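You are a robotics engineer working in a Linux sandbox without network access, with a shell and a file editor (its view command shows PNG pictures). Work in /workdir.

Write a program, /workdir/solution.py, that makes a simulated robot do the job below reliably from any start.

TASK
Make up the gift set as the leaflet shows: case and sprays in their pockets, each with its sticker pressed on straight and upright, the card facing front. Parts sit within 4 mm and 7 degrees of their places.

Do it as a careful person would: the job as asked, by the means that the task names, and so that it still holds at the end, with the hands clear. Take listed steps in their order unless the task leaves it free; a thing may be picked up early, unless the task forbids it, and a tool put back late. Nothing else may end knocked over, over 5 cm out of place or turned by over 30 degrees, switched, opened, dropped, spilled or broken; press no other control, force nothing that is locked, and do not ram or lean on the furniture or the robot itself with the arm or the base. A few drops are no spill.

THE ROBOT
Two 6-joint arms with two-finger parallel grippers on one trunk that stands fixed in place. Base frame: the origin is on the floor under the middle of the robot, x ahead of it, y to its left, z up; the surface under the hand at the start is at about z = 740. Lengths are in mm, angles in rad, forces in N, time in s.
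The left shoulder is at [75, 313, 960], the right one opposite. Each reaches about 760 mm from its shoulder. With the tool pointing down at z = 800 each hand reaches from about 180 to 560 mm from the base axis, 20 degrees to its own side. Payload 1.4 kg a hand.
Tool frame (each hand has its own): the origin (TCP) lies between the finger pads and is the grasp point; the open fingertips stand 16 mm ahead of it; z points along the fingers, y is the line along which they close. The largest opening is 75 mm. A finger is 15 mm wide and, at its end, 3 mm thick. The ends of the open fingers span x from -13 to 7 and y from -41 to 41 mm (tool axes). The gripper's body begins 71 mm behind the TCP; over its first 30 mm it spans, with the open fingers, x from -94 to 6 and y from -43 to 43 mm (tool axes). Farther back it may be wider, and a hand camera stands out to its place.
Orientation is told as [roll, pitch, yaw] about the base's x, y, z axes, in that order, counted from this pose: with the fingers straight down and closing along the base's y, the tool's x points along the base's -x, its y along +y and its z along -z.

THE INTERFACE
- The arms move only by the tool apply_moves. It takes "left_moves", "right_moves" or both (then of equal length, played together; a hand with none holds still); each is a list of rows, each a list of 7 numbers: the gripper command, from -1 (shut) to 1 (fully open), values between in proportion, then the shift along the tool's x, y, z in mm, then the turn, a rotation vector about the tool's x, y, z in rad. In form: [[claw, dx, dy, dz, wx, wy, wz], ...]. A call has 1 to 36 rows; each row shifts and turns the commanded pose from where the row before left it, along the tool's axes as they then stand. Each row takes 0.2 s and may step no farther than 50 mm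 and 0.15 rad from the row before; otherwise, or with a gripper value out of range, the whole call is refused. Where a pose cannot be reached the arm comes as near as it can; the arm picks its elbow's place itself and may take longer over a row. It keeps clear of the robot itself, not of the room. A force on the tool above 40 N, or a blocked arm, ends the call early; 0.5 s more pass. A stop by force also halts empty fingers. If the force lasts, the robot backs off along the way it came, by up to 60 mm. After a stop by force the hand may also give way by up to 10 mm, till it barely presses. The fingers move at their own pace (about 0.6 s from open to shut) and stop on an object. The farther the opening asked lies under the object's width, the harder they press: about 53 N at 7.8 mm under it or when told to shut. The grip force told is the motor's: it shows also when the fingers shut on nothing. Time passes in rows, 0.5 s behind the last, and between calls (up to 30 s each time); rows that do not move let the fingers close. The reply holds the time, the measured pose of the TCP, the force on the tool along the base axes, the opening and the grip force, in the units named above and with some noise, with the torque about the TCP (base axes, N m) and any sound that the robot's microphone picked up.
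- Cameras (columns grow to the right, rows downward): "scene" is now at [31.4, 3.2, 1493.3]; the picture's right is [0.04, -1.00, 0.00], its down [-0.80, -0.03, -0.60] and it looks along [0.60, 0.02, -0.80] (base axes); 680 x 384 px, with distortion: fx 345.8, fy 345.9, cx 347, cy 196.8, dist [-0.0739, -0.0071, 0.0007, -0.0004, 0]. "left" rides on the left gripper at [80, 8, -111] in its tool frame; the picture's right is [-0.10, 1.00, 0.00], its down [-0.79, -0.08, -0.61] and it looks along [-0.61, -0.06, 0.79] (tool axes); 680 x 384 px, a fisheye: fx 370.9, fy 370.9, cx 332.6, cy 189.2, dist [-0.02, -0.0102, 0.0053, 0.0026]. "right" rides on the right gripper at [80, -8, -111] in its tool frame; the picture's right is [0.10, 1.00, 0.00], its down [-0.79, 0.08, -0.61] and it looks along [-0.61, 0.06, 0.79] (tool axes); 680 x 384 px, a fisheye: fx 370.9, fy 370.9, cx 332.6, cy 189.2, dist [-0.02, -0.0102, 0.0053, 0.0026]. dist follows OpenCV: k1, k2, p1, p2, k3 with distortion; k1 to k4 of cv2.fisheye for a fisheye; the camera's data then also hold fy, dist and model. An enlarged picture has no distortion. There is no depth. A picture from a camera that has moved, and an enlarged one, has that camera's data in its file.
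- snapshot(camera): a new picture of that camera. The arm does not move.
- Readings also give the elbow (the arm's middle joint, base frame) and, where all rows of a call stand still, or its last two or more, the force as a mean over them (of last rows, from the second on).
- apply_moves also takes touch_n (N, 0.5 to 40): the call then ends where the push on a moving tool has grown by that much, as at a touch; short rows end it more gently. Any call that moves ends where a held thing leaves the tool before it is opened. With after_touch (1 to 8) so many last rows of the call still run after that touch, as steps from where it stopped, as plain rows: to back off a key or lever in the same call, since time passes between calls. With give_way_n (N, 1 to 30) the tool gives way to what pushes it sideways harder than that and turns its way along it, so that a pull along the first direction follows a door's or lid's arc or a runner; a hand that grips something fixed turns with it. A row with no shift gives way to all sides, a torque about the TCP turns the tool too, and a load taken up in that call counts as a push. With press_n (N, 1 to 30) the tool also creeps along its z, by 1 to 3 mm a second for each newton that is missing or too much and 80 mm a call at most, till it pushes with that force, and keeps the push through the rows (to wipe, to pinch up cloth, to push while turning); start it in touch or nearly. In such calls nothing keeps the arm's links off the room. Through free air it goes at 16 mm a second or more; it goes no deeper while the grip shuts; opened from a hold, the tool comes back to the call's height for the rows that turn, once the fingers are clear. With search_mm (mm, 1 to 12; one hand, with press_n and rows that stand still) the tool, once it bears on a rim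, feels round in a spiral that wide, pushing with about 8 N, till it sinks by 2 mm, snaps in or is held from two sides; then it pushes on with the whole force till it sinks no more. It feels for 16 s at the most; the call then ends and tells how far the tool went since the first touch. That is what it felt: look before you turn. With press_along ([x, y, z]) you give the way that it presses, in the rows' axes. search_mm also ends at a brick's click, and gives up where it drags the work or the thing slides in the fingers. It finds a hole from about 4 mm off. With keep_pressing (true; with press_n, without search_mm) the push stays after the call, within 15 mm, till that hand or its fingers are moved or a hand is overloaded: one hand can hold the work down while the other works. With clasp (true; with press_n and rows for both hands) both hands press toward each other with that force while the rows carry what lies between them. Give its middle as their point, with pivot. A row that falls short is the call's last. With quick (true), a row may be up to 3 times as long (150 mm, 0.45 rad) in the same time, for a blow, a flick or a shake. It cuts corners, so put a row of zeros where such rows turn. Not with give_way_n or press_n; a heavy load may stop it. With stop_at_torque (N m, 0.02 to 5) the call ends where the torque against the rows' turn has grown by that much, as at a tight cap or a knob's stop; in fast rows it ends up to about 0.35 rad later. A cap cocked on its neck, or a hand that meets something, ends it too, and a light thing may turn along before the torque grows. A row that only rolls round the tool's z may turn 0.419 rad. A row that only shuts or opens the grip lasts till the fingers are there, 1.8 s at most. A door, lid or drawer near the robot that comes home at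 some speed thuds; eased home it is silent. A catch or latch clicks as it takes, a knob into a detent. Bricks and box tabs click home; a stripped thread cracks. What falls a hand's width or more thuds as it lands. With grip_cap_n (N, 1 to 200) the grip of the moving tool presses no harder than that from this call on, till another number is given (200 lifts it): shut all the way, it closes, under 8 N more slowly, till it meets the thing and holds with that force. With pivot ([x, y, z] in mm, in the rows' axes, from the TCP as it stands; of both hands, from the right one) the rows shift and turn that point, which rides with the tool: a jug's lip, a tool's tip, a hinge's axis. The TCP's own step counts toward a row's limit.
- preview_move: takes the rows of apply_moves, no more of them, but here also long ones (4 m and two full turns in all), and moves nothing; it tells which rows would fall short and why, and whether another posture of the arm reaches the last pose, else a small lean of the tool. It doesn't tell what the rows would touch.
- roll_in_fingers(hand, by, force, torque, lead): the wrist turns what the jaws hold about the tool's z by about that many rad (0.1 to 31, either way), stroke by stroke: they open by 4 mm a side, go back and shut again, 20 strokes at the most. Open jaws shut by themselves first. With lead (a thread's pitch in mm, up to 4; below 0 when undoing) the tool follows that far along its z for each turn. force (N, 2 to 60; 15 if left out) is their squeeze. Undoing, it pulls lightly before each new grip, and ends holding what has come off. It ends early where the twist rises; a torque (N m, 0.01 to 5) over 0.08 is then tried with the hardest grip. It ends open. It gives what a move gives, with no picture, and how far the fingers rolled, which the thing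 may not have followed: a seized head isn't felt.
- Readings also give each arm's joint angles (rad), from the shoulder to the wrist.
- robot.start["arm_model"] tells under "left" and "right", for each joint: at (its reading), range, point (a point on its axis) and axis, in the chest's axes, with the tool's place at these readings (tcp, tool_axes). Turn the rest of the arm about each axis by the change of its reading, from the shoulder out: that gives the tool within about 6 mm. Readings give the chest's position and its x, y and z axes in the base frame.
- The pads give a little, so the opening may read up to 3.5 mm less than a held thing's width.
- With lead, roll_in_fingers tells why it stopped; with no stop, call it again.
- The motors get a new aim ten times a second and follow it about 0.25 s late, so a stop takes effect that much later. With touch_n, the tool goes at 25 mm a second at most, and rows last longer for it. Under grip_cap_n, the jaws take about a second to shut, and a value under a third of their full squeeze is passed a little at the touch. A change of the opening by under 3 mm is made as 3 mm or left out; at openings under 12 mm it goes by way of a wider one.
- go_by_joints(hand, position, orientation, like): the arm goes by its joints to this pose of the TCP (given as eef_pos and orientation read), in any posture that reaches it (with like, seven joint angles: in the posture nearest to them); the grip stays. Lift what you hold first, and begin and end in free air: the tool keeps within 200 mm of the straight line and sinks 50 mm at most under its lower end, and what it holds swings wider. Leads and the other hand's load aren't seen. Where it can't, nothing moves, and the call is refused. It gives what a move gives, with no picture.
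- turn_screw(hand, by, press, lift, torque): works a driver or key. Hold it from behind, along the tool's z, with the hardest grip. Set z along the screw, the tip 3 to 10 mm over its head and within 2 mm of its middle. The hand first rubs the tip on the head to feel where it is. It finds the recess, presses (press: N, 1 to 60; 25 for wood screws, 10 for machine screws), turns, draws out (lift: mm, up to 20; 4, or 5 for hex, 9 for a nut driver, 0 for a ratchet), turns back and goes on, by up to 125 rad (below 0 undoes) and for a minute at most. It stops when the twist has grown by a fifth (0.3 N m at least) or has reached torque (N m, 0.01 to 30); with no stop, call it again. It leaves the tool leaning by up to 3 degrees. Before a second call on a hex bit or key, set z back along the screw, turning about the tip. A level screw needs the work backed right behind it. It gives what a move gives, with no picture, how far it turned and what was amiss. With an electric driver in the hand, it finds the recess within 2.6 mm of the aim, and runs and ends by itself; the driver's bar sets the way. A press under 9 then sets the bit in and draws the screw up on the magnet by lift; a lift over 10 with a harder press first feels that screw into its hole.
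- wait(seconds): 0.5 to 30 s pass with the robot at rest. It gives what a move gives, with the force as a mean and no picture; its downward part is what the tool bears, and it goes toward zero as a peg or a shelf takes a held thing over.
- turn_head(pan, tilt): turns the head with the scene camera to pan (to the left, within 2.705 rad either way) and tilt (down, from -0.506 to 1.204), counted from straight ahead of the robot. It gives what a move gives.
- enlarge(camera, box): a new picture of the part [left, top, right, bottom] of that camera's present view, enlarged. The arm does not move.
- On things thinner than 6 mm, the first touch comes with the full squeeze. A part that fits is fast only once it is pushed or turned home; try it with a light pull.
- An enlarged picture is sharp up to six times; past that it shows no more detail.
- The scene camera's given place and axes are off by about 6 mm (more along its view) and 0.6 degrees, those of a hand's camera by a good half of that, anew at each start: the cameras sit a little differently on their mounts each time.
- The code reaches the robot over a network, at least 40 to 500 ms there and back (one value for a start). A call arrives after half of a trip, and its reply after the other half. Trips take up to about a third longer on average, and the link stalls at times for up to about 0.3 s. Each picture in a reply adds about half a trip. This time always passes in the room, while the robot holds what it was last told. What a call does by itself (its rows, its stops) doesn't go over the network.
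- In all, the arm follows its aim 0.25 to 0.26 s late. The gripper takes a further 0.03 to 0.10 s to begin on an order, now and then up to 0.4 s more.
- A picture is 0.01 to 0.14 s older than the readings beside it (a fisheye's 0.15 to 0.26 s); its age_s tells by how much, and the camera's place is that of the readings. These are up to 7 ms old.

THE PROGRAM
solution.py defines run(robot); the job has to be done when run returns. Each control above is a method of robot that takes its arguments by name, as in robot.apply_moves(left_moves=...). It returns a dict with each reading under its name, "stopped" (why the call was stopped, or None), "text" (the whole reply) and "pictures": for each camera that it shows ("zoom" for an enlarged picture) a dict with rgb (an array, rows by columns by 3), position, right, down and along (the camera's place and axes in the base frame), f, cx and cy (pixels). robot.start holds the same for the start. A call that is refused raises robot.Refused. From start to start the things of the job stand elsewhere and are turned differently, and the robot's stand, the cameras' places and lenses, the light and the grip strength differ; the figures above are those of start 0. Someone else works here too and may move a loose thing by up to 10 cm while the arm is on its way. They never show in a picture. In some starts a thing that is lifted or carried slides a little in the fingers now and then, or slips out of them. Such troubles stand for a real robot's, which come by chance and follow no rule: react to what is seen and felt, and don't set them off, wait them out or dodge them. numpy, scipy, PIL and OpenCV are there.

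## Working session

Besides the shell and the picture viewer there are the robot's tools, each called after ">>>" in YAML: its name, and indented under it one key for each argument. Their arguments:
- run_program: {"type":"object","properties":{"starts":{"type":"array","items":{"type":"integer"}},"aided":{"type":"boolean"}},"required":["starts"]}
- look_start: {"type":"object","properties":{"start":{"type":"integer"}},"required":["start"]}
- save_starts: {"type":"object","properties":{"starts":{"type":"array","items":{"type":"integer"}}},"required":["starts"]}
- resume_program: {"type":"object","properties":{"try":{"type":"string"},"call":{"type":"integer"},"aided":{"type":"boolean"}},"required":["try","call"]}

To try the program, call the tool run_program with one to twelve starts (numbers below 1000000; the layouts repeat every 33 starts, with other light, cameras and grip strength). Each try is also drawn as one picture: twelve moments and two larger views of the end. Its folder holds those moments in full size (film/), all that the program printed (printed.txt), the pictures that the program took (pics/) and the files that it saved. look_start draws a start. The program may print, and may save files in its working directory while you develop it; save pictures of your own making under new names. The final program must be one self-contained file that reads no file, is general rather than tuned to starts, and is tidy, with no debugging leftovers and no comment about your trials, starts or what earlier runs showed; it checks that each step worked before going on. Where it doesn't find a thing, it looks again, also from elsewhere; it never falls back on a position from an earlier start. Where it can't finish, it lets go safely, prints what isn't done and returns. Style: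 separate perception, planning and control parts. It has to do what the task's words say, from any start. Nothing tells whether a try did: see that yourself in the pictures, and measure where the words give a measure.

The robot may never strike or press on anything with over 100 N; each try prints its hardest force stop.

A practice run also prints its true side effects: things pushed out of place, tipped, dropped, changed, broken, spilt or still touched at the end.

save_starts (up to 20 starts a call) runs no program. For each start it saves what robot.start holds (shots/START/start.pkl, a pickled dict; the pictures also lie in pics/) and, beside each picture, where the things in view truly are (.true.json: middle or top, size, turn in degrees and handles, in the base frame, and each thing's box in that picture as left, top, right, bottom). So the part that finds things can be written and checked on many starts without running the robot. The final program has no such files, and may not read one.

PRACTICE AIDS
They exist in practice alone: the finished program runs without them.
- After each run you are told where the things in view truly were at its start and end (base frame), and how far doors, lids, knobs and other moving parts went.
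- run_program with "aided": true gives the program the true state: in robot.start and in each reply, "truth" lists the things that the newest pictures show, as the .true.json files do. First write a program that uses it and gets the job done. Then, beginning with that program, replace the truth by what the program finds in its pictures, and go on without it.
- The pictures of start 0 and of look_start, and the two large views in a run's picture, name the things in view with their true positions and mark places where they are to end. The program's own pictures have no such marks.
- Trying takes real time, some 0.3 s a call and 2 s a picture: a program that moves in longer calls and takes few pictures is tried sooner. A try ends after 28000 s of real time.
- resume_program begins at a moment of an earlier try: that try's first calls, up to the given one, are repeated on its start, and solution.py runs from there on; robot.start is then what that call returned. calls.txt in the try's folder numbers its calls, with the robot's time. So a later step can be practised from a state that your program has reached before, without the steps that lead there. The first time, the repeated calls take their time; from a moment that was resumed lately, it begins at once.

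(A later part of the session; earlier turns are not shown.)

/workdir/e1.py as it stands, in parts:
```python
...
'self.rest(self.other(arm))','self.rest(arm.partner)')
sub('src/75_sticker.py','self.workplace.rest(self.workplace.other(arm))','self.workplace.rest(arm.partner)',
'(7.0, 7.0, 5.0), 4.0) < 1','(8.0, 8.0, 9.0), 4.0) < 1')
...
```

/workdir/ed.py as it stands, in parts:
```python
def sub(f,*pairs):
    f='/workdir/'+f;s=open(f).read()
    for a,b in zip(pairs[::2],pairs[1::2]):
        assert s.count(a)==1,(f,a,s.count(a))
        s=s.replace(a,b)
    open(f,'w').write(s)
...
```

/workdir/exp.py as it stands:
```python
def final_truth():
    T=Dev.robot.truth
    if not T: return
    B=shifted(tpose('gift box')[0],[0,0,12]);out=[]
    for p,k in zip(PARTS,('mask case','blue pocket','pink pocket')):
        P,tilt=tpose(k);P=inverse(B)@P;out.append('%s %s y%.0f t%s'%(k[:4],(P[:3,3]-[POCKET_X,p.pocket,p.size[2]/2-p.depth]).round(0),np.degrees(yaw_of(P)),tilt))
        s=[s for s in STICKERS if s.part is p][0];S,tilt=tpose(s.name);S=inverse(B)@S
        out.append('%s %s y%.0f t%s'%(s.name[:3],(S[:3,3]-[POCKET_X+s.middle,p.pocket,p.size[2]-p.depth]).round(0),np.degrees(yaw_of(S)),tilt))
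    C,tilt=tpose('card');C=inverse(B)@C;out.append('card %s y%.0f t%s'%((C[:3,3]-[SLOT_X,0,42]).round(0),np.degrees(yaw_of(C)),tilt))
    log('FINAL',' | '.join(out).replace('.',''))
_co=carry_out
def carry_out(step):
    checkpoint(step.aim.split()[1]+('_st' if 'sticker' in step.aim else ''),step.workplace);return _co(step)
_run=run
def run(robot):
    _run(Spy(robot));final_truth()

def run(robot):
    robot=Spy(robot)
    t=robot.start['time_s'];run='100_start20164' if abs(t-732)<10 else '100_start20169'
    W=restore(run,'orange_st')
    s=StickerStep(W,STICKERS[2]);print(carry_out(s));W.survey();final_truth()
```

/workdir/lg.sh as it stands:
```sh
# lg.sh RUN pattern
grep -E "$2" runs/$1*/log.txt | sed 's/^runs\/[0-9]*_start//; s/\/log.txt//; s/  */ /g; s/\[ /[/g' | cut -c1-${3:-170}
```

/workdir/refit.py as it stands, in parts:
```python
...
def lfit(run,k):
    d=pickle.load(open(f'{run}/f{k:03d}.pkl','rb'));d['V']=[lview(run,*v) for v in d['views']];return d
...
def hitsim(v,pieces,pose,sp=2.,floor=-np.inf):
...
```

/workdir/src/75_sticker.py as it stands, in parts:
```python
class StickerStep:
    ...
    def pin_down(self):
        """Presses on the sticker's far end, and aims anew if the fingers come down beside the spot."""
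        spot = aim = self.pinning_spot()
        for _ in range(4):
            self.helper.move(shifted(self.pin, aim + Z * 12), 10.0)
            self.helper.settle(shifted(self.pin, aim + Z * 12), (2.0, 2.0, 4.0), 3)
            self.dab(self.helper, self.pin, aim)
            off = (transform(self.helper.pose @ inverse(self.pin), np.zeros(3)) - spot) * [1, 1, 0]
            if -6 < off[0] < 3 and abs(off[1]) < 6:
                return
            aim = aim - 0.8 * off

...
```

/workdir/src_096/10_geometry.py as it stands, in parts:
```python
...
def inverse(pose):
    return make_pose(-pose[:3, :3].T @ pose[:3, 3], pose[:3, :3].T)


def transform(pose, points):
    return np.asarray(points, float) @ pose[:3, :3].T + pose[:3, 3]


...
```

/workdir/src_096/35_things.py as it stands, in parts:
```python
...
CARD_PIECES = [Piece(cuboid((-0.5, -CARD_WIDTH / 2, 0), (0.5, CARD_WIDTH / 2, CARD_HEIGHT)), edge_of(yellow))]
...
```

>>> resume_program:
  try: "100_start20169"
  call: 399
  aided: true

```text
start 20169: the program ran to its end; ended at 804 s after 87 calls; force stops 0; side effects: none; picture: runs/104_start20169/film.png
truly, at the start (base frame, mm): yellow mask case middle [490.0, 142.0, 759.0], turned -88.0 degrees; pink pocket spray middle [499.0, 297.0, 765.0], turned -95.0 degrees; blue pocket spray middle [496.0, 219.0, 765.0], turned -86.0 degrees; navy sticker middle [556.0, -310.0, 814.0], turned -90.0 degrees; green sticker middle [543.0, -370.0, 814.0], turned -90.0 degrees; orange sticker middle [543.0, -250.0, 814.0], turned -90.0 degrees; yellow greeting card middle [628.0, 240.0, 811.0], turned -90.0 degrees; pen pot middle [-15.0, 580.0, 799.0], turned 180.0 degrees; sticker peel block middle [572.0, -310.0, 781.0], turned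 -90.0 degrees; marker pen middle [-70.0, 710.0, 759.0], turned -172.0 degrees
truly, at the end (base frame, mm): yellow mask case middle [488.0, -84.0, 774.0], turned -90.0 degrees; pink pocket spray middle [488.0, -9.0, 777.0], turned -90.0 degrees; blue pocket spray middle [488.0, -173.0, 777.0], turned -90.0 degrees; navy sticker middle [488.0, -83.0, 785.0], turned -90.0 degrees; green sticker middle [466.0, -1.0, 794.0], turned -90.0 degrees; orange sticker middle [469.0, -165.0, 794.0], turned -90.0 degrees; yellow greeting card middle [628.0, 203.0, 811.0], turned -90.0 degrees; pen pot middle [-15.0, 580.0, 799.0], turned 180.0 degrees; sticker peel block middle [573.0, -347.0, 781.0], turned -90.0 degrees; gift box middle [501.0, -83.0, 760.0], turned -90.0 degrees
True
```

```bash
cd /workdir && python3 - <<'E'
from ed import sub
sub('src/75_sticker.py','(transform(self.helper.pose @ inverse(self.pin), np.zeros(3)) - spot) * [1, 1, 0]','((self.helper.pose @ inverse(self.pin))[:3, 3] - spot) * [1, 1, 0]')
E
cp exp_full.py exp.py; sh build.sh
```

```text
(no output)
```

>>> run_program:
  starts: [20461,20465,20466,20476,20486,20491,20488,20485,20462,20474,20469,20492]
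  aided: true

```text
start 20461: the program ran to its end; ended at 790 s after 516 calls; force stops 0; side effects: none; picture: runs/105_start20461/film.png
truly, at the start (base frame, mm): yellow mask case middle [490.0, 142.0, 759.0], turned -88.0 degrees; pink pocket spray middle [480.0, 334.0, 765.0], turned 9.0 degrees; blue pocket spray middle [496.0, 219.0, 765.0], turned -86.0 degrees; navy sticker middle [556.0, -310.0, 814.0], turned -90.0 degrees; green sticker middle [543.0, -370.0, 814.0], turned -90.0 degrees; orange sticker middle [543.0, -250.0, 814.0], turned -90.0 degrees; yellow greeting card middle [628.0, 240.0, 811.0], turned -90.0 degrees; pen pot middle [-15.0, 580.0, 799.0], turned 180.0 degrees; sticker peel block middle [572.0, -310.0, 781.0], turned -90.0 degrees; marker pen middle [-70.0, 710.0, 759.0], turned -172.0 degrees
truly, at the end (base frame, mm): yellow mask case middle [486.0, -47.0, 774.0], turned -90.0 degrees; pink pocket spray middle [486.0, 28.0, 777.0], turned -90.0 degrees; blue pocket spray middle [486.0, -137.0, 777.0], turned -90.0 degrees; navy sticker middle [486.0, -46.0, 785.0], turned -90.0 degrees; green sticker middle [466.0, 37.0, 794.0], turned -90.0 degrees; orange sticker middle [465.0, -128.0, 794.0], turned -90.0 degrees; yellow greeting card middle [560.0, -47.0, 814.0], turned -90.0 degrees; sticker peel block middle [570.0, -310.0, 781.0], turned -90.0 degrees
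The gift set is made up.

start 20465: the program ran to its end; ended at 852 s after 451 calls; force stops 0; side effects: none; picture: runs/105_start20465/film.png
truly, at the start (base frame, mm): yellow mask case middle [490.0, 142.0, 759.0], turned -88.0 degrees; pink pocket spray middle [503.0, 337.0, 765.0], turned 28.0 degrees; blue pocket spray middle [496.0, 219.0, 765.0], turned -86.0 degrees; navy sticker middle [556.0, -310.0, 814.0], turned -90.0 degrees; green sticker middle [543.0, -370.0, 814.0], turned -90.0 degrees; orange sticker middle [543.0, -250.0, 814.0], turned -90.0 degrees; yellow greeting card middle [627.0, 240.0, 811.0], turned -90.0 degrees; gift box middle [500.0, -45.0, 760.0], turned -90.0 degrees; sticker peel block middle [572.0, -310.0, 781.0], turned -90.0 degrees; gift set board middle [545.0, -45.0, 753.0], turned -90.0 degrees
truly, at the end (base frame, mm): yellow mask case middle [487.0, -47.0, 774.0], turned -90.0 degrees; pink pocket spray middle [489.0, 29.0, 777.0], turned -90.0 degrees; blue pocket spray middle [487.0, -136.0, 777.0], turned -90.0 degrees; navy sticker middle [486.0, -47.0, 785.0], turned -90.0 degrees; green sticker middle [468.0, 36.0, 794.0], turned -91.0 degrees; orange sticker middle [466.0, -129.0, 794.0], turned -90.0 degrees; yellow greeting card middle [561.0, -45.0, 814.0], turned -90.0 degrees; pen pot middle [-15.0, 580.0, 799.0], turned 180.0 degrees; sticker peel block middle [571.0, -310.0, 781.0], turned -90.0 degrees; marker pen middle [-70.0, 710.0, 759.0], turned -172.0 degrees
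The gift set is made up.

start 20466: the program ran to its end; ended at 838 s after 458 calls; force stops 0; side effects: none; picture: runs/105_start20466/film.png
truly, at the start (base frame, mm): yellow mask case middle [490.0, 142.0, 759.0], turned -88.0 degrees; pink pocket spray middle [499.0, 297.0, 765.0], turned -95.0 degrees; blue pocket spray middle [496.0, 219.0, 765.0], turned -86.0 degrees; navy sticker middle [556.0, -310.0, 814.0], turned -90.0 degrees; green sticker middle [543.0, -370.0, 814.0], turned -90.0 degrees; orange sticker middle [543.0, -250.0, 814.0], turned -90.0 degrees; yellow greeting card middle [627.0, 240.0, 811.0], turned -90.0 degrees; pen pot middle [-15.0, 580.0, 799.0], turned 180.0 degrees; sticker peel block middle [572.0, -310.0, 781.0], turned -90.0 degrees
truly, at the end (base frame, mm): yellow mask case middle [488.0, -47.0, 774.0], turned -90.0 degrees; pink pocket spray middle [489.0, 29.0, 777.0], turned -90.0 degrees; blue pocket spray middle [490.0, -136.0, 777.0], turned -90.0 degrees; navy sticker middle [487.0, -48.0, 785.0], turned -91.0 degrees; green sticker middle [469.0, 36.0, 794.0], turned -90.0 degrees; orange sticker middle [470.0, -129.0, 794.0], turned -90.0 degrees; yellow greeting card middle [562.0, -46.0, 814.0], turned -90.0 degrees; pen pot middle [-15.0, 580.0, 799.0], turned 180.0 degrees; sticker peel block middle [571.0, -310.0, 781.0], turned -90.0 degrees
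The gift set is made up.

start 20476: the program ran to its end; ended at 915 s after 513 calls; force stops 0; side effects: none; picture: runs/105_start20476/film.png
truly, at the start (base frame, mm): yellow mask case middle [490.0, 142.0, 759.0], turned -88.0 degrees; pink pocket spray middle [499.0, 297.0, 765.0], turned -95.0 degrees; blue pocket spray middle [496.0, 219.0, 765.0], turned -86.0 degrees; navy sticker middle [556.0, -310.0, 814.0], turned -90.0 degrees; green sticker middle [543.0, -370.0, 814.0], turned -90.0 degrees; orange sticker middle [543.0, -250.0, 814.0], turned -90.0 degrees; yellow greeting card middle [628.0, 240.0, 811.0], turned -90.0 degrees; pen pot middle [-15.0, 580.0, 799.0], turned 180.0 degrees; sticker peel block middle [572.0, -310.0, 781.0], turned -90.0 degrees
truly, at the end (base frame, mm): yellow mask case middle [488.0, -47.0, 774.0], turned -90.0 degrees; pink pocket spray middle [489.0, 29.0, 777.0], turned -90.0 degrees; blue pocket spray middle [489.0, -136.0, 777.0], turned -90.0 degrees; navy sticker middle [487.0, -47.0, 785.0], turned -90.0 degrees; green sticker middle [467.0, 37.0, 794.0], turned -91.0 degrees; orange sticker middle [468.0, -127.0, 794.0], turned -90.0 degrees; yellow greeting card middle [564.0, -46.0, 814.0], turned -90.0 degrees; pen pot middle [-15.0, 580.0, 799.0], turned 180.0 degrees; sticker peel block middle [570.0, -310.0, 781.0], turned -90.0 degrees
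The gift set is made up.

start 20486: the program ran to its end; ended at 852 s after 452 calls; force stops 0; side effects: none; picture: runs/105_start20486/film.png
truly, at the start (base frame, mm): yellow mask case middle [490.0, 142.0, 759.0], turned -88.0 degrees; pink pocket spray middle [499.0, 297.0, 765.0], turned -95.0 degrees; blue pocket spray middle [496.0, 219.0, 765.0], turned -86.0 degrees; navy sticker middle [556.0, -310.0, 814.0], turned -90.0 degrees; green sticker middle [543.0, -370.0, 814.0], turned -90.0 degrees; orange sticker middle [543.0, -250.0, 814.0], turned -90.0 degrees; yellow greeting card middle [628.0, 240.0, 811.0], turned -90.0 degrees; pen pot middle [-15.0, 580.0, 799.0], turned 180.0 degrees; sticker peel block middle [572.0, -310.0, 781.0], turned -90.0 degrees
truly, at the end (base frame, mm): yellow mask case middle [488.0, -47.0, 774.0], turned -90.0 degrees; pink pocket spray middle [488.0, 29.0, 777.0], turned -90.0 degrees; blue pocket spray middle [489.0, -136.0, 777.0], turned -90.0 degrees; navy sticker middle [487.0, -47.0, 785.0], turned -90.0 degrees; green sticker middle [466.0, 36.0, 794.0], turned -90.0 degrees; orange sticker middle [467.0, -129.0, 794.0], turned -90.0 degrees; yellow greeting card middle [564.0, -46.0, 814.0], turned -90.0 degrees; pen pot middle [-15.0, 580.0, 799.0], turned 180.0 degrees; sticker peel block middle [571.0, -310.0, 781.0], turned -90.0 degrees
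The gift set is made up.

start 20491: the program ran to its end; ended at 907 s after 514 calls; force stops 0; side effects: none; picture: runs/105_start20491/film.png
truly, at the start (base frame, mm): yellow mask case middle [490.0, 142.0, 759.0], turned -88.0 degrees; pink pocket spray middle [499.0, 297.0, 765.0], turned -95.0 degrees; blue pocket spray middle [496.0, 219.0, 765.0], turned -86.0 degrees; navy sticker middle [556.0, -310.0, 814.0], turned -90.0 degrees; green sticker middle [543.0, -370.0, 814.0], turned -90.0 degrees; orange sticker middle [543.0, -250.0, 814.0], turned -90.0 degrees; yellow greeting card middle [627.0, 240.0, 811.0], turned -90.0 degrees; pen pot middle [-15.0, 580.0, 799.0], turned 180.0 degrees; sticker peel block middle [572.0, -310.0, 781.0], turned -90.0 degrees; marker pen middle [-70.0, 710.0, 759.0], turned -172.0 degrees
truly, at the end (base frame, mm): yellow mask case middle [490.0, -44.0, 774.0], turned -90.0 degrees; pink pocket spray middle [490.0, 30.0, 777.0], turned -91.0 degrees; blue pocket spray middle [489.0, -134.0, 777.0], turned -91.0 degrees; navy sticker middle [489.0, -42.0, 785.0], turned -90.0 degrees; green sticker middle [468.0, 38.0, 794.0], turned -91.0 degrees; orange sticker middle [468.0, -127.0, 794.0], turned -92.0 degrees; yellow greeting card middle [565.0, -45.0, 814.0], turned -90.0 degrees; pen pot middle [-15.0, 580.0, 799.0], turned 180.0 degrees; sticker peel block middle [571.0, -310.0, 781.0], turned -90.0 degrees
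The gift set is made up.

start 20488: the program ran to its end; ended at 882 s after 548 calls; force stops 0; side effects: none; picture: runs/105_start20488/film.png
truly, at the start (base frame, mm): yellow mask case middle [507.0, 286.0, 759.0], turned 95.0 degrees; pink pocket spray middle [493.0, 476.0, 765.0], turned 52.0 degrees; blue pocket spray middle [496.0, 369.0, 765.0], turned -86.0 degrees; navy sticker middle [556.0, -160.0, 814.0], turned -90.0 degrees; green sticker middle [543.0, -220.0, 814.0], turned -90.0 degrees; orange sticker middle [543.0, -100.0, 814.0], turned -90.0 degrees; yellow greeting card middle [628.0, 390.0, 811.0], turned -90.0 degrees; pen pot middle [-15.0, 730.0, 799.0], turned 180.0 degrees; sticker peel block middle [572.0, -160.0, 781.0], turned -90.0 degrees
truly, at the end (base frame, mm): yellow mask case middle [490.0, 104.0, 774.0], turned -90.0 degrees; pink pocket spray middle [489.0, 179.0, 777.0], turned -90.0 degrees; blue pocket spray middle [489.0, 15.0, 777.0], turned -90.0 degrees; navy sticker middle [490.0, 104.0, 785.0], turned -90.0 degrees; green sticker middle [468.0, 186.0, 794.0], turned -90.0 degrees; orange sticker middle [467.0, 23.0, 794.0], turned -89.0 degrees; yellow greeting card middle [566.0, 104.0, 814.0], turned -90.0 degrees; pen pot middle [-15.0, 730.0, 799.0], turned 180.0 degrees; gift box middle [501.0, 104.0, 760.0], turned -90.0 degrees; sticker peel block middle [571.0, -159.0, 781.0], turned -90.0 degrees
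The gift set is made up.

start 20485: the program ran to its end; ended at 1131 s after 579 calls; force stops 0; side effects: none; picture: runs/105_start20485/film.png
truly, at the start (base frame, mm): yellow mask case middle [490.0, 192.0, 759.0], turned -88.0 degrees; pink pocket spray middle [509.0, 372.0, 765.0], turned 84.0 degrees; blue pocket spray middle [496.0, 269.0, 765.0], turned -86.0 degrees; navy sticker middle [556.0, -260.0, 814.0], turned -90.0 degrees; green sticker middle [543.0, -320.0, 814.0], turned -90.0 degrees; orange sticker middle [543.0, -200.0, 814.0], turned -90.0 degrees; yellow greeting card middle [627.0, 290.0, 811.0], turned -90.0 degrees; pen pot middle [-15.0, 630.0, 799.0], turned 180.0 degrees; sticker peel block middle [572.0, -260.0, 781.0], turned -90.0 degrees
truly, at the end (base frame, mm): yellow mask case middle [488.0, 4.0, 774.0], turned -89.0 degrees; pink pocket spray middle [486.0, 78.0, 777.0], turned -91.0 degrees; blue pocket spray middle [488.0, -86.0, 777.0], turned -92.0 degrees; navy sticker middle [487.0, 4.0, 785.0], turned -90.0 degrees; green sticker middle [466.0, 86.0, 794.0], turned -91.0 degrees; orange sticker middle [467.0, -78.0, 794.0], turned -92.0 degrees; yellow greeting card middle [529.0, 276.0, 749.0], turned -88.0 degrees; pen pot middle [-15.0, 630.0, 799.0], turned 180.0 degrees; sticker peel block middle [572.0, -260.0, 781.0], turned -90.0 degrees
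Gave up on 'the card in its slot': the card does not go into its slot.
Not done: the card in its slot.

start 20462: the program ran to its end; ended at 832 s after 445 calls; force stops 0; side effects: none; picture: runs/105_start20462/film.png
truly, at the start (base frame, mm): yellow mask case middle [490.0, 242.0, 759.0], turned -88.0 degrees; pink pocket spray middle [517.0, 426.0, 765.0], turned -17.0 degrees; blue pocket spray middle [496.0, 319.0, 765.0], turned -86.0 degrees; navy sticker middle [556.0, -210.0, 814.0], turned -90.0 degrees; green sticker middle [543.0, -270.0, 814.0], turned -90.0 degrees; orange sticker middle [543.0, -150.0, 814.0], turned -90.0 degrees; yellow greeting card middle [628.0, 340.0, 811.0], turned -90.0 degrees; gift box middle [500.0, 55.0, 760.0], turned -90.0 degrees; gift set board middle [545.0, 55.0, 753.0], turned -90.0 degrees; sticker peel block middle [572.0, -210.0, 781.0], turned -90.0 degrees
truly, at the end (base frame, mm): yellow mask case middle [488.0, 55.0, 774.0], turned -90.0 degrees; pink pocket spray middle [488.0, 129.0, 777.0], turned -90.0 degrees; blue pocket spray middle [489.0, -35.0, 777.0], turned -90.0 degrees; navy sticker middle [488.0, 54.0, 785.0], turned -90.0 degrees; green sticker middle [468.0, 137.0, 794.0], turned -90.0 degrees; orange sticker middle [468.0, -28.0, 794.0], turned -91.0 degrees; yellow greeting card middle [562.0, 54.0, 814.0], turned -90.0 degrees; pen pot middle [-15.0, 680.0, 799.0], turned 180.0 degrees; sticker peel block middle [570.0, -210.0, 781.0], turned -90.0 degrees
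The gift set is made up.

start 20474: the program ran to its end; ended at 776 s after 442 calls; force stops 0; side effects: none; picture: runs/105_start20474/film.png
truly, at the start (base frame, mm): yellow mask case middle [490.0, 242.0, 759.0], turned -88.0 degrees; pink pocket spray middle [514.0, 420.0, 765.0], turned 20.0 degrees; blue pocket spray middle [496.0, 319.0, 765.0], turned -86.0 degrees; navy sticker middle [556.0, -210.0, 814.0], turned -90.0 degrees; green sticker middle [543.0, -270.0, 814.0], turned -90.0 degrees; orange sticker middle [543.0, -150.0, 814.0], turned -90.0 degrees; yellow greeting card middle [628.0, 340.0, 811.0], turned -90.0 degrees; pen pot middle [-15.0, 680.0, 799.0], turned 180.0 degrees; sticker peel block middle [572.0, -210.0, 781.0], turned -90.0 degrees
truly, at the end (base frame, mm): yellow mask case middle [490.0, 56.0, 774.0], turned -90.0 degrees; pink pocket spray middle [489.0, 131.0, 777.0], turned -90.0 degrees; blue pocket spray middle [488.0, -34.0, 777.0], turned -89.0 degrees; navy sticker middle [489.0, 57.0, 785.0], turned -90.0 degrees; green sticker middle [467.0, 137.0, 794.0], turned -89.0 degrees; orange sticker middle [467.0, -27.0, 794.0], turned -89.0 degrees; yellow greeting card middle [563.0, 55.0, 814.0], turned -90.0 degrees; pen pot middle [-15.0, 680.0, 799.0], turned 180.0 degrees; sticker peel block middle [571.0, -210.0, 781.0], turned -90.0 degrees
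The gift set is made up.

start 20469: the program ran to its end; ended at 742 s after 443 calls; force stops 0; side effects: none; picture: runs/105_start20469/film.png
truly, at the start (base frame, mm): yellow mask case middle [490.0, 192.0, 759.0], turned -88.0 degrees; pink pocket spray middle [499.0, 347.0, 765.0], turned -95.0 degrees; blue pocket spray middle [496.0, 269.0, 765.0], turned -86.0 degrees; navy sticker middle [556.0, -260.0, 814.0], turned -90.0 degrees; green sticker middle [543.0, -320.0, 814.0], turned -90.0 degrees; orange sticker middle [543.0, -200.0, 814.0], turned -90.0 degrees; yellow greeting card middle [628.0, 290.0, 811.0], turned -90.0 degrees; pen pot middle [-15.0, 630.0, 799.0], turned 180.0 degrees; sticker peel block middle [572.0, -260.0, 781.0], turned -90.0 degrees
truly, at the end (base frame, mm): yellow mask case middle [488.0, 4.0, 774.0], turned -90.0 degrees; pink pocket spray middle [490.0, 79.0, 777.0], turned -89.0 degrees; blue pocket spray middle [489.0, -86.0, 777.0], turned -90.0 degrees; navy sticker middle [487.0, 5.0, 785.0], turned -90.0 degrees; green sticker middle [468.0, 86.0, 794.0], turned -89.0 degrees; orange sticker middle [468.0, -79.0, 794.0], turned -90.0 degrees; yellow greeting card middle [564.0, 4.0, 814.0], turned -90.0 degrees; pen pot middle [-15.0, 630.0, 799.0], turned 180.0 degrees; sticker peel block middle [570.0, -260.0, 781.0], turned -90.0 degrees
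The gift set is made up.

start 20492: the program ran to its end; ended at 786 s after 455 calls; force stops 0; side effects: none; picture: runs/105_start20492/film.png
truly, at the start (base frame, mm): yellow mask case middle [490.0, 192.0, 759.0], turned -88.0 degrees; pink pocket spray middle [499.0, 347.0, 765.0], turned -95.0 degrees; blue pocket spray middle [496.0, 269.0, 765.0], turned -86.0 degrees; navy sticker middle [556.0, -260.0, 814.0], turned -90.0 degrees; green sticker middle [543.0, -320.0, 814.0], turned -90.0 degrees; orange sticker middle [543.0, -200.0, 814.0], turned -90.0 degrees; yellow greeting card middle [627.0, 290.0, 811.0], turned -90.0 degrees; pen pot middle [-15.0, 630.0, 799.0], turned 180.0 degrees; sticker peel block middle [572.0, -260.0, 781.0], turned -90.0 degrees
truly, at the end (base frame, mm): yellow mask case middle [490.0, 6.0, 774.0], turned -90.0 degrees; pink pocket spray middle [490.0, 80.0, 777.0], turned -90.0 degrees; blue pocket spray middle [490.0, -84.0, 777.0], turned -90.0 degrees; navy sticker middle [489.0, 5.0, 785.0], turned -90.0 degrees; green sticker middle [468.0, 86.0, 794.0], turned -89.0 degrees; orange sticker middle [468.0, -77.0, 794.0], turned -90.0 degrees; yellow greeting card middle [562.0, 4.0, 814.0], turned -90.0 degrees; pen pot middle [-15.0, 630.0, 799.0], turned 180.0 degrees; sticker peel block middle [571.0, -260.0, 781.0], turned -90.0 degrees
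The gift set is made up.
```

```bash
cd /workdir; awk '/CHECKPOINT card/{p=1} p' runs/105_start20485/log.txt | grep -v "TEXT\|> CardStep" | sed 's/  */ /g' | cut -c1-215 | head -75; sh lg.sh 105 'FINAL' 230 | sed 's/.*| card/card/' | tr '\n' ';'
```

```text
[392 807s] CHECKPOINT card call 392
[393 807s] fit 111 align_head v [137] sup 0.99 seen 1.00 d [ 0. 0.1 -0.1] [0. 0. 0.]deg -> [496.8 12.6 771.9] rpy[0. 0. 0.6]
[395 807s] fit 112 fit_standing_card v [139] sup 0.94 seen 0.60 d [ 7.6 3.3 -0.2] [-0.1 -3.6 0.4]deg -> [621.6 299.3 749.8] rpy[-0.2 -3.6 0.4]
[398 820s] fit 113 fit_landmark v [140] sup 0.78 seen 0.81 d [ 1.8 -0.4 -0.8] [-0.1 -0.2 -0. ]deg -> [498.5 12.1 771.2] rpy[-0.1 -0.2 0.6]
[399 820s] fit 114 fit_landmark v [141] sup 0.76 seen 0.81 d [-0. 0. -0.] [ 0. -0. 0.]deg -> [496.7 12.6 772. ] rpy[ 0. -0. 0.6]
[399 820s] PLAN tilt 15
[402 829s] fit 115 fit_standing_card v [142] sup 0.92 seen 0.49 d [ 4.3 -1.6 -5. ] [-0.1 0.4 0.1]deg -> [625.9 297.7 744.8] rpy[-0.3 -3.2 0.5]
[402 829s] PLAN tilt 16
[404 833s] fit 116 fit_standing_card v [143] sup 0.73 seen 0.70 d [18.6 0.8 8.6] [ 0.3 -9.9 0.2]deg -> [644.5 298.5 753.3] rpy[ -0.1 -13. 0.6]
[410 845s] RAISED 10.0 CARD true [655.0, 290.0, 809.0] yaw 0.0 tilt 7
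[412 850s] SHORT left [-20.3 -1. -27.1] [-0.1 5.5 -0.1]deg from [-0.05 1.16 0.55 1.05 1.59 1.6 ] to [-0.05 1.3 0.35 1.15 1.59 1.6 ] got [-0.05 1.29 0.45 1.15 1.6 1.6 ] rows 7
[413 850s] RAISED 0.0 CARD true [623.0, 290.0, 803.0] yaw 0.0 tilt 26
[415 855s] SHORT left [-13.3 0.6 -15.3] [-0.4 3.6 -0.2]deg from [-0.05 1.3 0.44 1.16 1.6 1.6 ] to [-0.05 1.13 0.67 0.99 1.59 1.6 ] got [-0.06 1.15 0.68 1.02 1.59 1.59] rows 7
[423 868s] RAISED 10.0 CARD true [647.0, 290.0, 809.0] yaw 1.0 tilt 4
[425 873s] SHORT left [-20.9 -1.4 -24.3] [-0.4 5.1 -0.1]deg from [-0.06 1.17 0.52 1.1 1.6 1.6 ] to [-0.05 1.3 0.35 1.15 1.59 1.59] got [-0.05 1.25 0.51 1.12 1.59 1.59] rows 7
[426 873s] RAISED 10.0 CARD true [629.0, 290.0, 805.0] yaw 1.0 tilt 21
[429 881s] SHORT left [ -8.1 2.4 -21.3] [-0.2 3. 0.3]deg from [-0.05 1.25 0.49 1.13 1.59 1.59] to [-0.06 1.18 0.37 1.32 1.59 1.59] got [-0.06 1.18 0.44 1.3 1.59 1.59] rows 14
[431 885s] fit 117 <genexpr> v [148] sup 0.19 seen 0.94 d [ 0.4 -5.6 -1.6] [ 0.1 -0.2 -0.1]deg -> [459.6 276.3 771.9] rpy[0.1 2.8 0.8]
[431 885s] fit 118 <genexpr> v [148] sup 0.19 seen 0.94 d [ -2. -4.2 -13.3] [ 0.1 -0.6 -0.1]deg -> [458. 277.7 775.2] rpy[0.1 2.4 0.7]
[431 885s] fit 119 <genexpr> v [148] sup 0.15 seen 0.81 d [ 5.6 -8.5 0.2] [-1.2 -2. -3.7]deg -> [466.4 273.4 803.7] rpy[-1.1 0.9 -2.9]
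[431 885s] fit 120 <genexpr> v [148] sup 0.21 seen 0.77 d [ 6.2 -7.5 0.1] [-0.9 -2.4 -3.5]deg -> [467.8 274.4 818.6] rpy[-0.9 0.6 -2.7]
[431 885s] fit 121 <genexpr> v [148] sup 0.24 seen 0.75 d [ 6.3 -6.8 0.2] [-0.7 -2.5 -3.5]deg -> [468.7 275.1 833.6] rpy[-0.7 0.5 -2.7]
[431 885s] fit 122 <genexpr> v [148] sup 0.22 seen 0.94 d [ 1.9 -14.8 -1.6] [-1.5 -0.9 -1.3]deg -> [461.1 267. 771.9] rpy[-1.5 2.1 -0.5]
[431 885s] fit 123 <genexpr> v [148] sup 0.23 seen 0.93 d [ 1.1 -17.9 -17.3] [-5.1 -0.6 -3.9]deg -> [461.1 264. 771.2] rpy[-5.1 2.2 -3.3]
[431 885s] fit 124 <genexpr> v [148] sup 0.84 seen 0.47 d [ 9.8 -3.8 71.4] [-0.7 -2.3 -0.6]deg -> [470.5 278.1 874.9] rpy[-0.7 0.7 0.2]
[431 885s] fit 125 <genexpr> v [148] sup 0.96 seen 0.47 d [18.1 -0.4 43.9] [-1.3 -1.5 -1.1]deg -> [479.7 281.6 862.3] rpy[-1.3 1.5 -0.3]
[431 885s] fit 126 <genexpr> v [148] sup 0.84 seen 0.47 d [ 6.4 -4.7 43.9] [-1. -1.6 -0.8]deg -> [468.8 277.3 877.4] rpy[-1. 1.4 -0. ]
[431 885s] look_at_load CARD true [491.0, 277.0, 907.0] yaw 1.0 tilt 2 bel [484.5 275.4 923.3] [-1.3 1.5 -0.3] slant 0 el 1.43 tip in card [-15.4 -0.1 17.7]
[432 890s] SHORT left [-13.5 1.1 3. ] [0. 3.6 0.2]deg from [-0.03 0.56 1.43 1.14 1.61 1.62] to [-0.02 0.62 1.68 0.8 1.63 1.64] got [-0.03 0.62 1.67 0.88 1.63 1.64] rows 7
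[433 893s] SHORT left [-13.7 0.6 30.6] [-0.5 2.6 0. ]deg from [-0.03 0.62 1.67 0.88 1.63 1.64] to [-0.02 0.68 1.72 0.7 1.63 1.64] got [-0.03 0.61 1.7 0.84 1.62 1.64] rows 9
[438 906s] SHORT left [-12.1 0.7 -3.1] [-0.2 3.8 0. ]deg from [-0.39 0.91 1.38 1.15 1.03 1.18] to [-0.37 0.85 1.31 1.19 1.01 1.19] got [-0.38 0.86 1.31 1.25 1.03 1.19] rows 7
[439 906s] fit 127 <genexpr> v [149] sup 0.55 seen 0.85 d [ -5.9 11.5 -20.6] [0.8 1. 1.3]deg -> [477.4 296.1 763.7] rpy[ 1.4 -0.3 1.9]
[439 906s] fit 128 <genexpr> v [149] sup 0.85 seen 0.87 d [ -9. 9.7 -30.6] [-1.2 6.1 -0.2]deg -> [474.3 294.3 753.7] rpy[-0.6 4.9 0.4]
[439 906s] look_at_load CARD true [467.0, 278.0, 845.0] yaw 0.0 tilt 3 bel [482.7 287.4 814.5] [-0.6 4.9 0.4] slant 0 el 1.31 tip in card [-21.6 32.3 98.2]
[440 906s] fit 129 fit_landmark v [150] sup 0.76 seen 0.81 d [ 0.3 -0.3 0.1] [ 0. -0. -0.]deg -> [497. 12.3 772.1] rpy[ 0. -0. 0.6]
[443 919s] SHORT left [-9.2 1.2 -5.5] [ 0.1 3.6 -0.1]deg from [0.26 0.8 0.98 1.1 0.98 1.98] to [0.27 0.83 1.15 0.88 1. 1.97] got [0.26 0.84 1.15 0.94 0.98 1.97] rows 5
[445 919s] fit 130 <genexpr> v [151, 152] sup 0.51 seen 0.80 d [ 0.5 -5.8 3. ] [0.4 0.2 0.1]deg -> [544.2 8.7 799.3] rpy[0.5 3.8 0.7]
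[445 919s] fit 131 <genexpr> v [151, 152] sup 0.52 seen 0.78 d [-1.4 -6. 5.5] [0.6 0. 0.3]deg -> [542.2 8.4 801.9] rpy[0.7 3.6 0.9]
[445 919s] TROUBLE the card is not seen in the fingers
[446 924s] SHORT left [-8.5 1.7 -7.8] [0.4 4. 0. ]deg from [0.26 0.84 1.15 0.94 0.98 1.97] to [0.27 0.78 1.13 1.01 0.98 1.98] got [0.27 0.8 1.12 1.07 0.97 1.98] rows 14
[447 924s] fit 132 fit_landmark v [153] sup 0.68 seen 0.75 d [ 0.2 -0.2 0. ] [ 0. -0. -0.]deg -> [496.9 12.4 772. ] rpy[ 0. -0. 0.6]
[450 927s] fit 133 <genexpr> v [154, 155] sup 0.47 seen 0.81 d [ 1.5 -5.4 3.3] [ 0.3 0.2 -0.1]deg -> [543.8 10. 798. ] rpy[0.3 3.7 0.7]
[450 927s] fit 134 <genexpr> v [154, 155] sup 0.49 seen 0.79 d [-0.5 -5.7 6. ] [0.5 0. 0.1]deg -> [541.8 9.8 800.7] rpy[0.6 3.4 1. ]
[450 927s] TROUBLE the card is not seen in the fingers
[451 933s] SHORT left [-9.3 1.6 -7.8] [0.5 4. 0.2]deg from [0.26 0.83 1.18 0.92 0.98 1.97] to [0.27 0.77 1.16 0.99 0.98 1.98] got [0.27 0.78 1.16 1.05 0.98 1.99] rows 14
[452 933s] fit 135 fit_landmark v [156] sup 0.69 seen 0.77 d [ 0.2 -0.2 0. ] [ 0. -0. -0.]deg -> [496.9 12.4 772. ] rpy[ 0. -0. 0.6]
[454 937s] SHORT left [-9.8 1.5 -5.8] [0.2 3.4 0.3]deg from [0.27 0.78 1.08 1.18 0.97 1.99] to [0.26 0.83 1.15 0.88 1. 1.97] got [0.26 0.83 1.17 0.92 0.99 1.98] rows 5
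[456 937s] fit 136 <genexpr> v [157, 158] sup 0.40 seen 0.81 d [ 2.4 -5.2 1.9] [0.2 0.5 0.1]deg -> [545.9 9.9 797.7] rpy[0.5 3.9 1.1]
[456 937s] fit 137 <genexpr> v [157, 158] sup 0.93 seen 0.68 d [-18.5 -8.8 29.9] [ 0.6 -2. 0.3]deg -> [525. 6.3 825.7] rpy[0.8 1.4 1.3]
[456 937s] look_at_load CARD true [532.0, -3.0, 886.0] yaw 1.0 tilt 2 bel [529.8 -2. 886.7] [0.8 1.4 1.3] slant 0 el 1.17 tip in card [ 1.5 41.2 69.1]
[459 943s] fit 138 <genexpr> v [159, 160] sup 0.86 seen 0.59 d [-0.5 -0.2 0.4] [ 0. 0.2 -0. ]deg -> [543.5 15.3 780.3] rpy[0.3 3.4 1. ]
[459 943s] look_at_load CARD true [552.0, 6.0, 841.0] yaw 1.0 tilt 4 bel [550.3 7.5 841.2] [0.3 3.4 1. ] slant 0 el 1.03 tip in card [ 1.7 41.5 68.7]
[462 946s] fit 139 <genexpr> v [161, 162] sup 0.80 seen 0.57 d [ 0.3 0. -0.2] [-0.1 0.1 0. ]deg -> [545.4 14.9 772. ] rpy[0.2 3. 0.7]
[462 946s] fit 140 <genexpr> v [161, 162] sup 0.80 seen 0.57 d [ 0.3 0. -0.2] [-0.1 0.1 0. ]deg -> [545.4 14.9 772. ] rpy[0.2 3. 0.7]
[462 946s] look_at_load CARD true [553.0, 6.0, 833.0] yaw 0.0 tilt 3 bel [551.8 7.2 833. ] [0.2 3. 0.7] slant 0 el 1.04 tip in card [ 1.4 41.4 68.9]
[469 959s] TROUBLE the card does not go into its slot
[471 963s] fit 141 fit_landmark v [163] sup 0.76 seen 0.52 d [-1.3 -0.1 0. ] [0. 0. 0.]deg -> [495.5 12.5 772. ] rpy[0. 0. 0.6]
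[472 965s] SHORT left [-11. 0.8 -6.5] [-0.4 3.6 -0. ]deg from [0.23 0.95 1.1 0.92 0.92 1.95] to [0.23 1. 0.97 0.96 0.97 1.93] got [0.23 1. 0.98 1. 0.95 1.93] rows 2
[474 965s] fit 142 <genexpr> v [164, 165] sup 0.94 seen 0.70 d [-0.1 3.1 -2.2] [ 1.8 -0.2 -0. ]deg -> [543.8 16.5 794.9] rpy[1.4 3.4 0.7]
[474 965s] look_at_load CARD true [552.0, 6.0, 856.0] yaw 0.0 tilt 4 bel [550.7 7.5 855.8] [1.4 3.4 0.7] slant 0 el 0.98 tip in card [ 1.6 40.5 69.8]
[475 968s] SHORT left [-12.8 -0.1 -3.6] [-0.7 3.6 -0.2]deg from [0.23 1. 0.98 1. 0.95 1.93] to [0.22 1.02 1. 0.89 0.94 1.92] got [0.22 1.01 1.03 0.93 0.91 1.93] rows 4
[477 968s] fit 143 <genexpr> v [166, 167] sup 0.95 seen 0.63 d [ 0.7 -0.9 0.1] [-0.3 -0. -0.1]deg -> [542.6 11.1 784.5] rpy[-1. 3.6 0.5]
[477 968s] look_at_load CARD true [551.0, 3.0, 845.0] yaw 0.0 tilt 4 bel [549.7 4.6 845.3] [-1. 3.6 0.5] slant 0 el 1.03 tip in card [ 1. 41.1 69.9]
[480 972s] fit 144 <genexpr> v [168, 169] sup 0.77 seen 0.58 d [-0.7 0.8 -0.6] [ 0.3 0.2 -0. ]deg -> [546.4 14.3 773.4] rpy[0.1 2.8 0.6]
[480 972s] fit 145 <genexpr> v [168, 169] sup 0.77 seen 0.58 d [-0.7 0.8 -0.6] [ 0.3 0.2 -0. ]deg -> [546.4 14.3 773.4] rpy[0.1 2.8 0.6]
[480 972s] look_at_load CARD true [554.0, 5.0, 835.0] yaw 0.0 tilt 3 bel [552.6 6.7 834.4] [0.1 2.8 0.6] slant 0 el 1.04 tip in card [ 1.3 40.6 70.3]
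[487 985s] TROUBLE the card does not go into its slot
[489 989s] fit 146 fit_landmark v [170] sup 0.73 seen 0.52 d [-1.2 -0.1 -0.1] [ 0. 0. -0.]deg -> [495.6 12.5 771.9] rpy[0. 0. 0.6]
[490 991s] SHORT left [-10.8 1.2 -7.1] [-0.1 3.6 0.1]deg from [0.22 0.95 1.11 0.91 0.89 1.95] to [0.22 0.99 0.99 0.93 0.94 1.93] got [0.22 1. 1. 0.97 0.93 1.93] rows 2
[492 991s] fit 147 <genexpr> v [171, 172] sup 0.94 seen 0.70 d [ 0.7 1.8 -0.4] [ 1.4 -0.4 0.1]deg -> [544.9 16.1 795.8] rpy[1.3 3.2 0.9]
[492 991s] look_at_load CARD true [553.0, 6.0, 857.0] yaw 0.0 tilt 4 bel [551.6 7.3 856.7] [1.3 3.2 0.9] slant 0 el 1.00 tip in card [ 1.2 40.5 69.7]
[493 994s] SHORT left [-13.6 1. -3.8] [-0.9 4. 0.1]deg from [0.22 1. 1. 0.97 0.93 1.93] to [0.21 1.02 1.02 0.88 0.91 1.92] got [0.21 1.01 1.06 0.91 0.88 1.93] rows 4
[495 994s] fit 148 <genexpr> v [173, 174] sup 0.84 seen 0.59 d [-0.6 -1.1 0.4] [-0.1 0.3 -0.2]deg -> [540.3 11.6 784.7] rpy[-1. 4.3 0.6]
[495 994s] fit 149 <genexpr> v [173, 174] sup 0.85 seen 0.59 d [-0.6 -1.1 0.4] [-0.1 0.3 -0.2]deg -> [540.3 11.6 784.8] rpy[-1. 4.3 0.6]
[495 994s] look_at_load CARD true [549.0, 4.0, 846.0] yaw 0.0 tilt 5 bel [548.2 5.2 845.6] [-1. 4.3 0.6] slant 0 el 1.06 tip in card [ 1.3 41.5 69.5]
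card [-2 -1 0] y0 t3;card [-2 0 0] y0 t2;card [-2 1 0] y0 t2;card [-2 0 0] y0 t3;card [0 0 0] y0 t0;card [-1 0 0] y0 t1;card [0 0 0] y0 t0;card [-33 272 -65] y2 t90;card [0 0 0] y0 t0;card [2 0 0] y0 t1;card [1 -1 0] y0 t0;card [-2 -1 0] y0 t2;
```

```bash
cd /workdir && awk '/CHECKPOINT card/{p=1} p' runs/105_start20485/log.txt | grep "TEXT" | sed 's/  */ /g' | cut -c1-330 | head -12; sed 's/  */ /g' runs/105_start20485/moves.txt | awk '$1>=400 && $1<=440' | cut -c1-150; python3 - <<'E'
from refit import *
r='runs/105_start20485'
for k in (115,116):
    d=lfit(r,k);cv2.imwrite('t%d.png'%(k-114),hitsim(d['V'][0],CARD_PIECES,d['fit'][0]))
E
python3 mont.py m.png 3 0.6 t1.png t2.png runs/105_start20485/v145.png; grep -n "def trusted" -A4 src/30_fit.py
```

```text
403 l approach to [621.5 297.7 874.4] len 41.3 err [ 1.5 -0.2 -0.1] [ 0.1 -0.1 0.1]deg F [-6.8 -0.1 -1.4] gap 40.0
406 l draw_out to [648.1 298.6 838. ] len 44.1 err [-0.6 0.4 1.3] [ 0.1 -0.2 -0. ]deg F [-17.4 -0.8 -1.4] gap 40.0
408 l draw_out to [648.1 298.6 838. ] len 12.6 err [-10.1 -0.9 -2. ] [-0.2 2.4 -0.1]deg F [-15.8 -0.3 -2.9] gap 16.2
409 l draw_out to [648.1 298.6 862. ] len 27.9 err [10.7 0.5 6.1] [ 0.2 -2.6 -0.1]deg F [7.6 0.8 1.8] gap 15.4
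412 l reach_down to [660.4 298.7 837.7] len 19.4 err [-20.9 -0.8 -25.2] [-0.3 5.5 0.1]deg F [-37.8 -1.6 -4.4] gap 26.4
415 l draw_out to [648.1 298.6 838. ] len 30.0 err [-13.6 -1.5 -14.2] [-0.3 3.6 -0.3]deg F [12.7 0.4 -0.6] gap 40.6
416 l settle to [648.1 298.6 838. ] len 19.7 err [-10.5 -0.5 -5.4] [-0.1 2.6 0.2]deg F [-6.8 -0.8 -2.6] gap 40.6
417 l settle to [648.1 298.6 838. ] len 11.8 err [-9.8 -1.6 -9. ] [-0.4 2.3 -0.2]deg F [-6. -0.2 0.4] gap 40.6
418 l settle to [648.1 298.6 838. ] len 13.4 err [-6.7 -0.1 -5.8] [-0.1 1.7 0. ]deg F [-4. -1.3 0.6] gap 40.6
419 l settle to [648.1 298.6 838. ] len 8.9 err [-2. 0.2 1.3] [-0. 0.5 0.1]deg F [ 7.4 -0.5 0.5] gap 40.6
421 l draw_out to [648.1 298.6 838. ] len 3.8 err [ 4.3 0.1 -2.7] [-0.1 -1. 0. ]deg F [-0.4 -0.1 -0.4] gap 16.5
422 l draw_out to [648.1 298.6 862. ] len 27.0 err [ 2.2 0.7 -3.2] [ 0.1 -0.5 0.2]deg F [-13.3 -0.4 -2.2] gap 16.5
425 l reach_down to [660.4 298.7 837.7] len 22.3 err [-21.7 -1.2 -22.8] [-0.3 5.1 -0.1]deg F [ 8.1 1. -0.5] gap 26.4
429 l back_off to [628.4 297.5 885.5] len 65.0 err [ -8.6 2.2 -20.4] [-0.3 3. 0.3]deg F [-4.9 -1. -3.5] gap 0.9
433 l stand to [458.9 281.7 781.7] len 36.6 err [-13.9 -0.2 30.3] [-0.4 2.7 0.1]deg F [ 0.4 1.6 18.3] gap 0.9
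435 l change_grip to [473.3 336.9 827.8] len 66.0 err [-15.3 0.1 -1.6] [ 0. 3.3 -0.1]deg F [-4.9 -3. 0.9] gap 13.0
438 l change_grip to [473.3 336.9 867.8] len 43.1 err [-11.6 0.3 -2. ] [-0.4 3.8 -0. ]deg F [-1.7 0.3 -2.1] gap 0.9
193:def trusted(fit, least_support=0.55):
194-    return fit.support >= least_support and fit.seen >= 0.25Traceback (most recent call last):
  File "<stdin>", line 4, in <module>
  File "/workdir/refit.py", line 25, in hitsim
    P,N=P[s],N[s];N=N*v.grain(P);U=v.project(P);o,st=edge_candidates(v,U,N,4,pc.test,3)
                                                     ~~~~~~~~~~~~~~~^^^^^^^^^^^^^^^^^^^
TypeError: edge_candidates() takes 3 positional arguments but 6 were given
```

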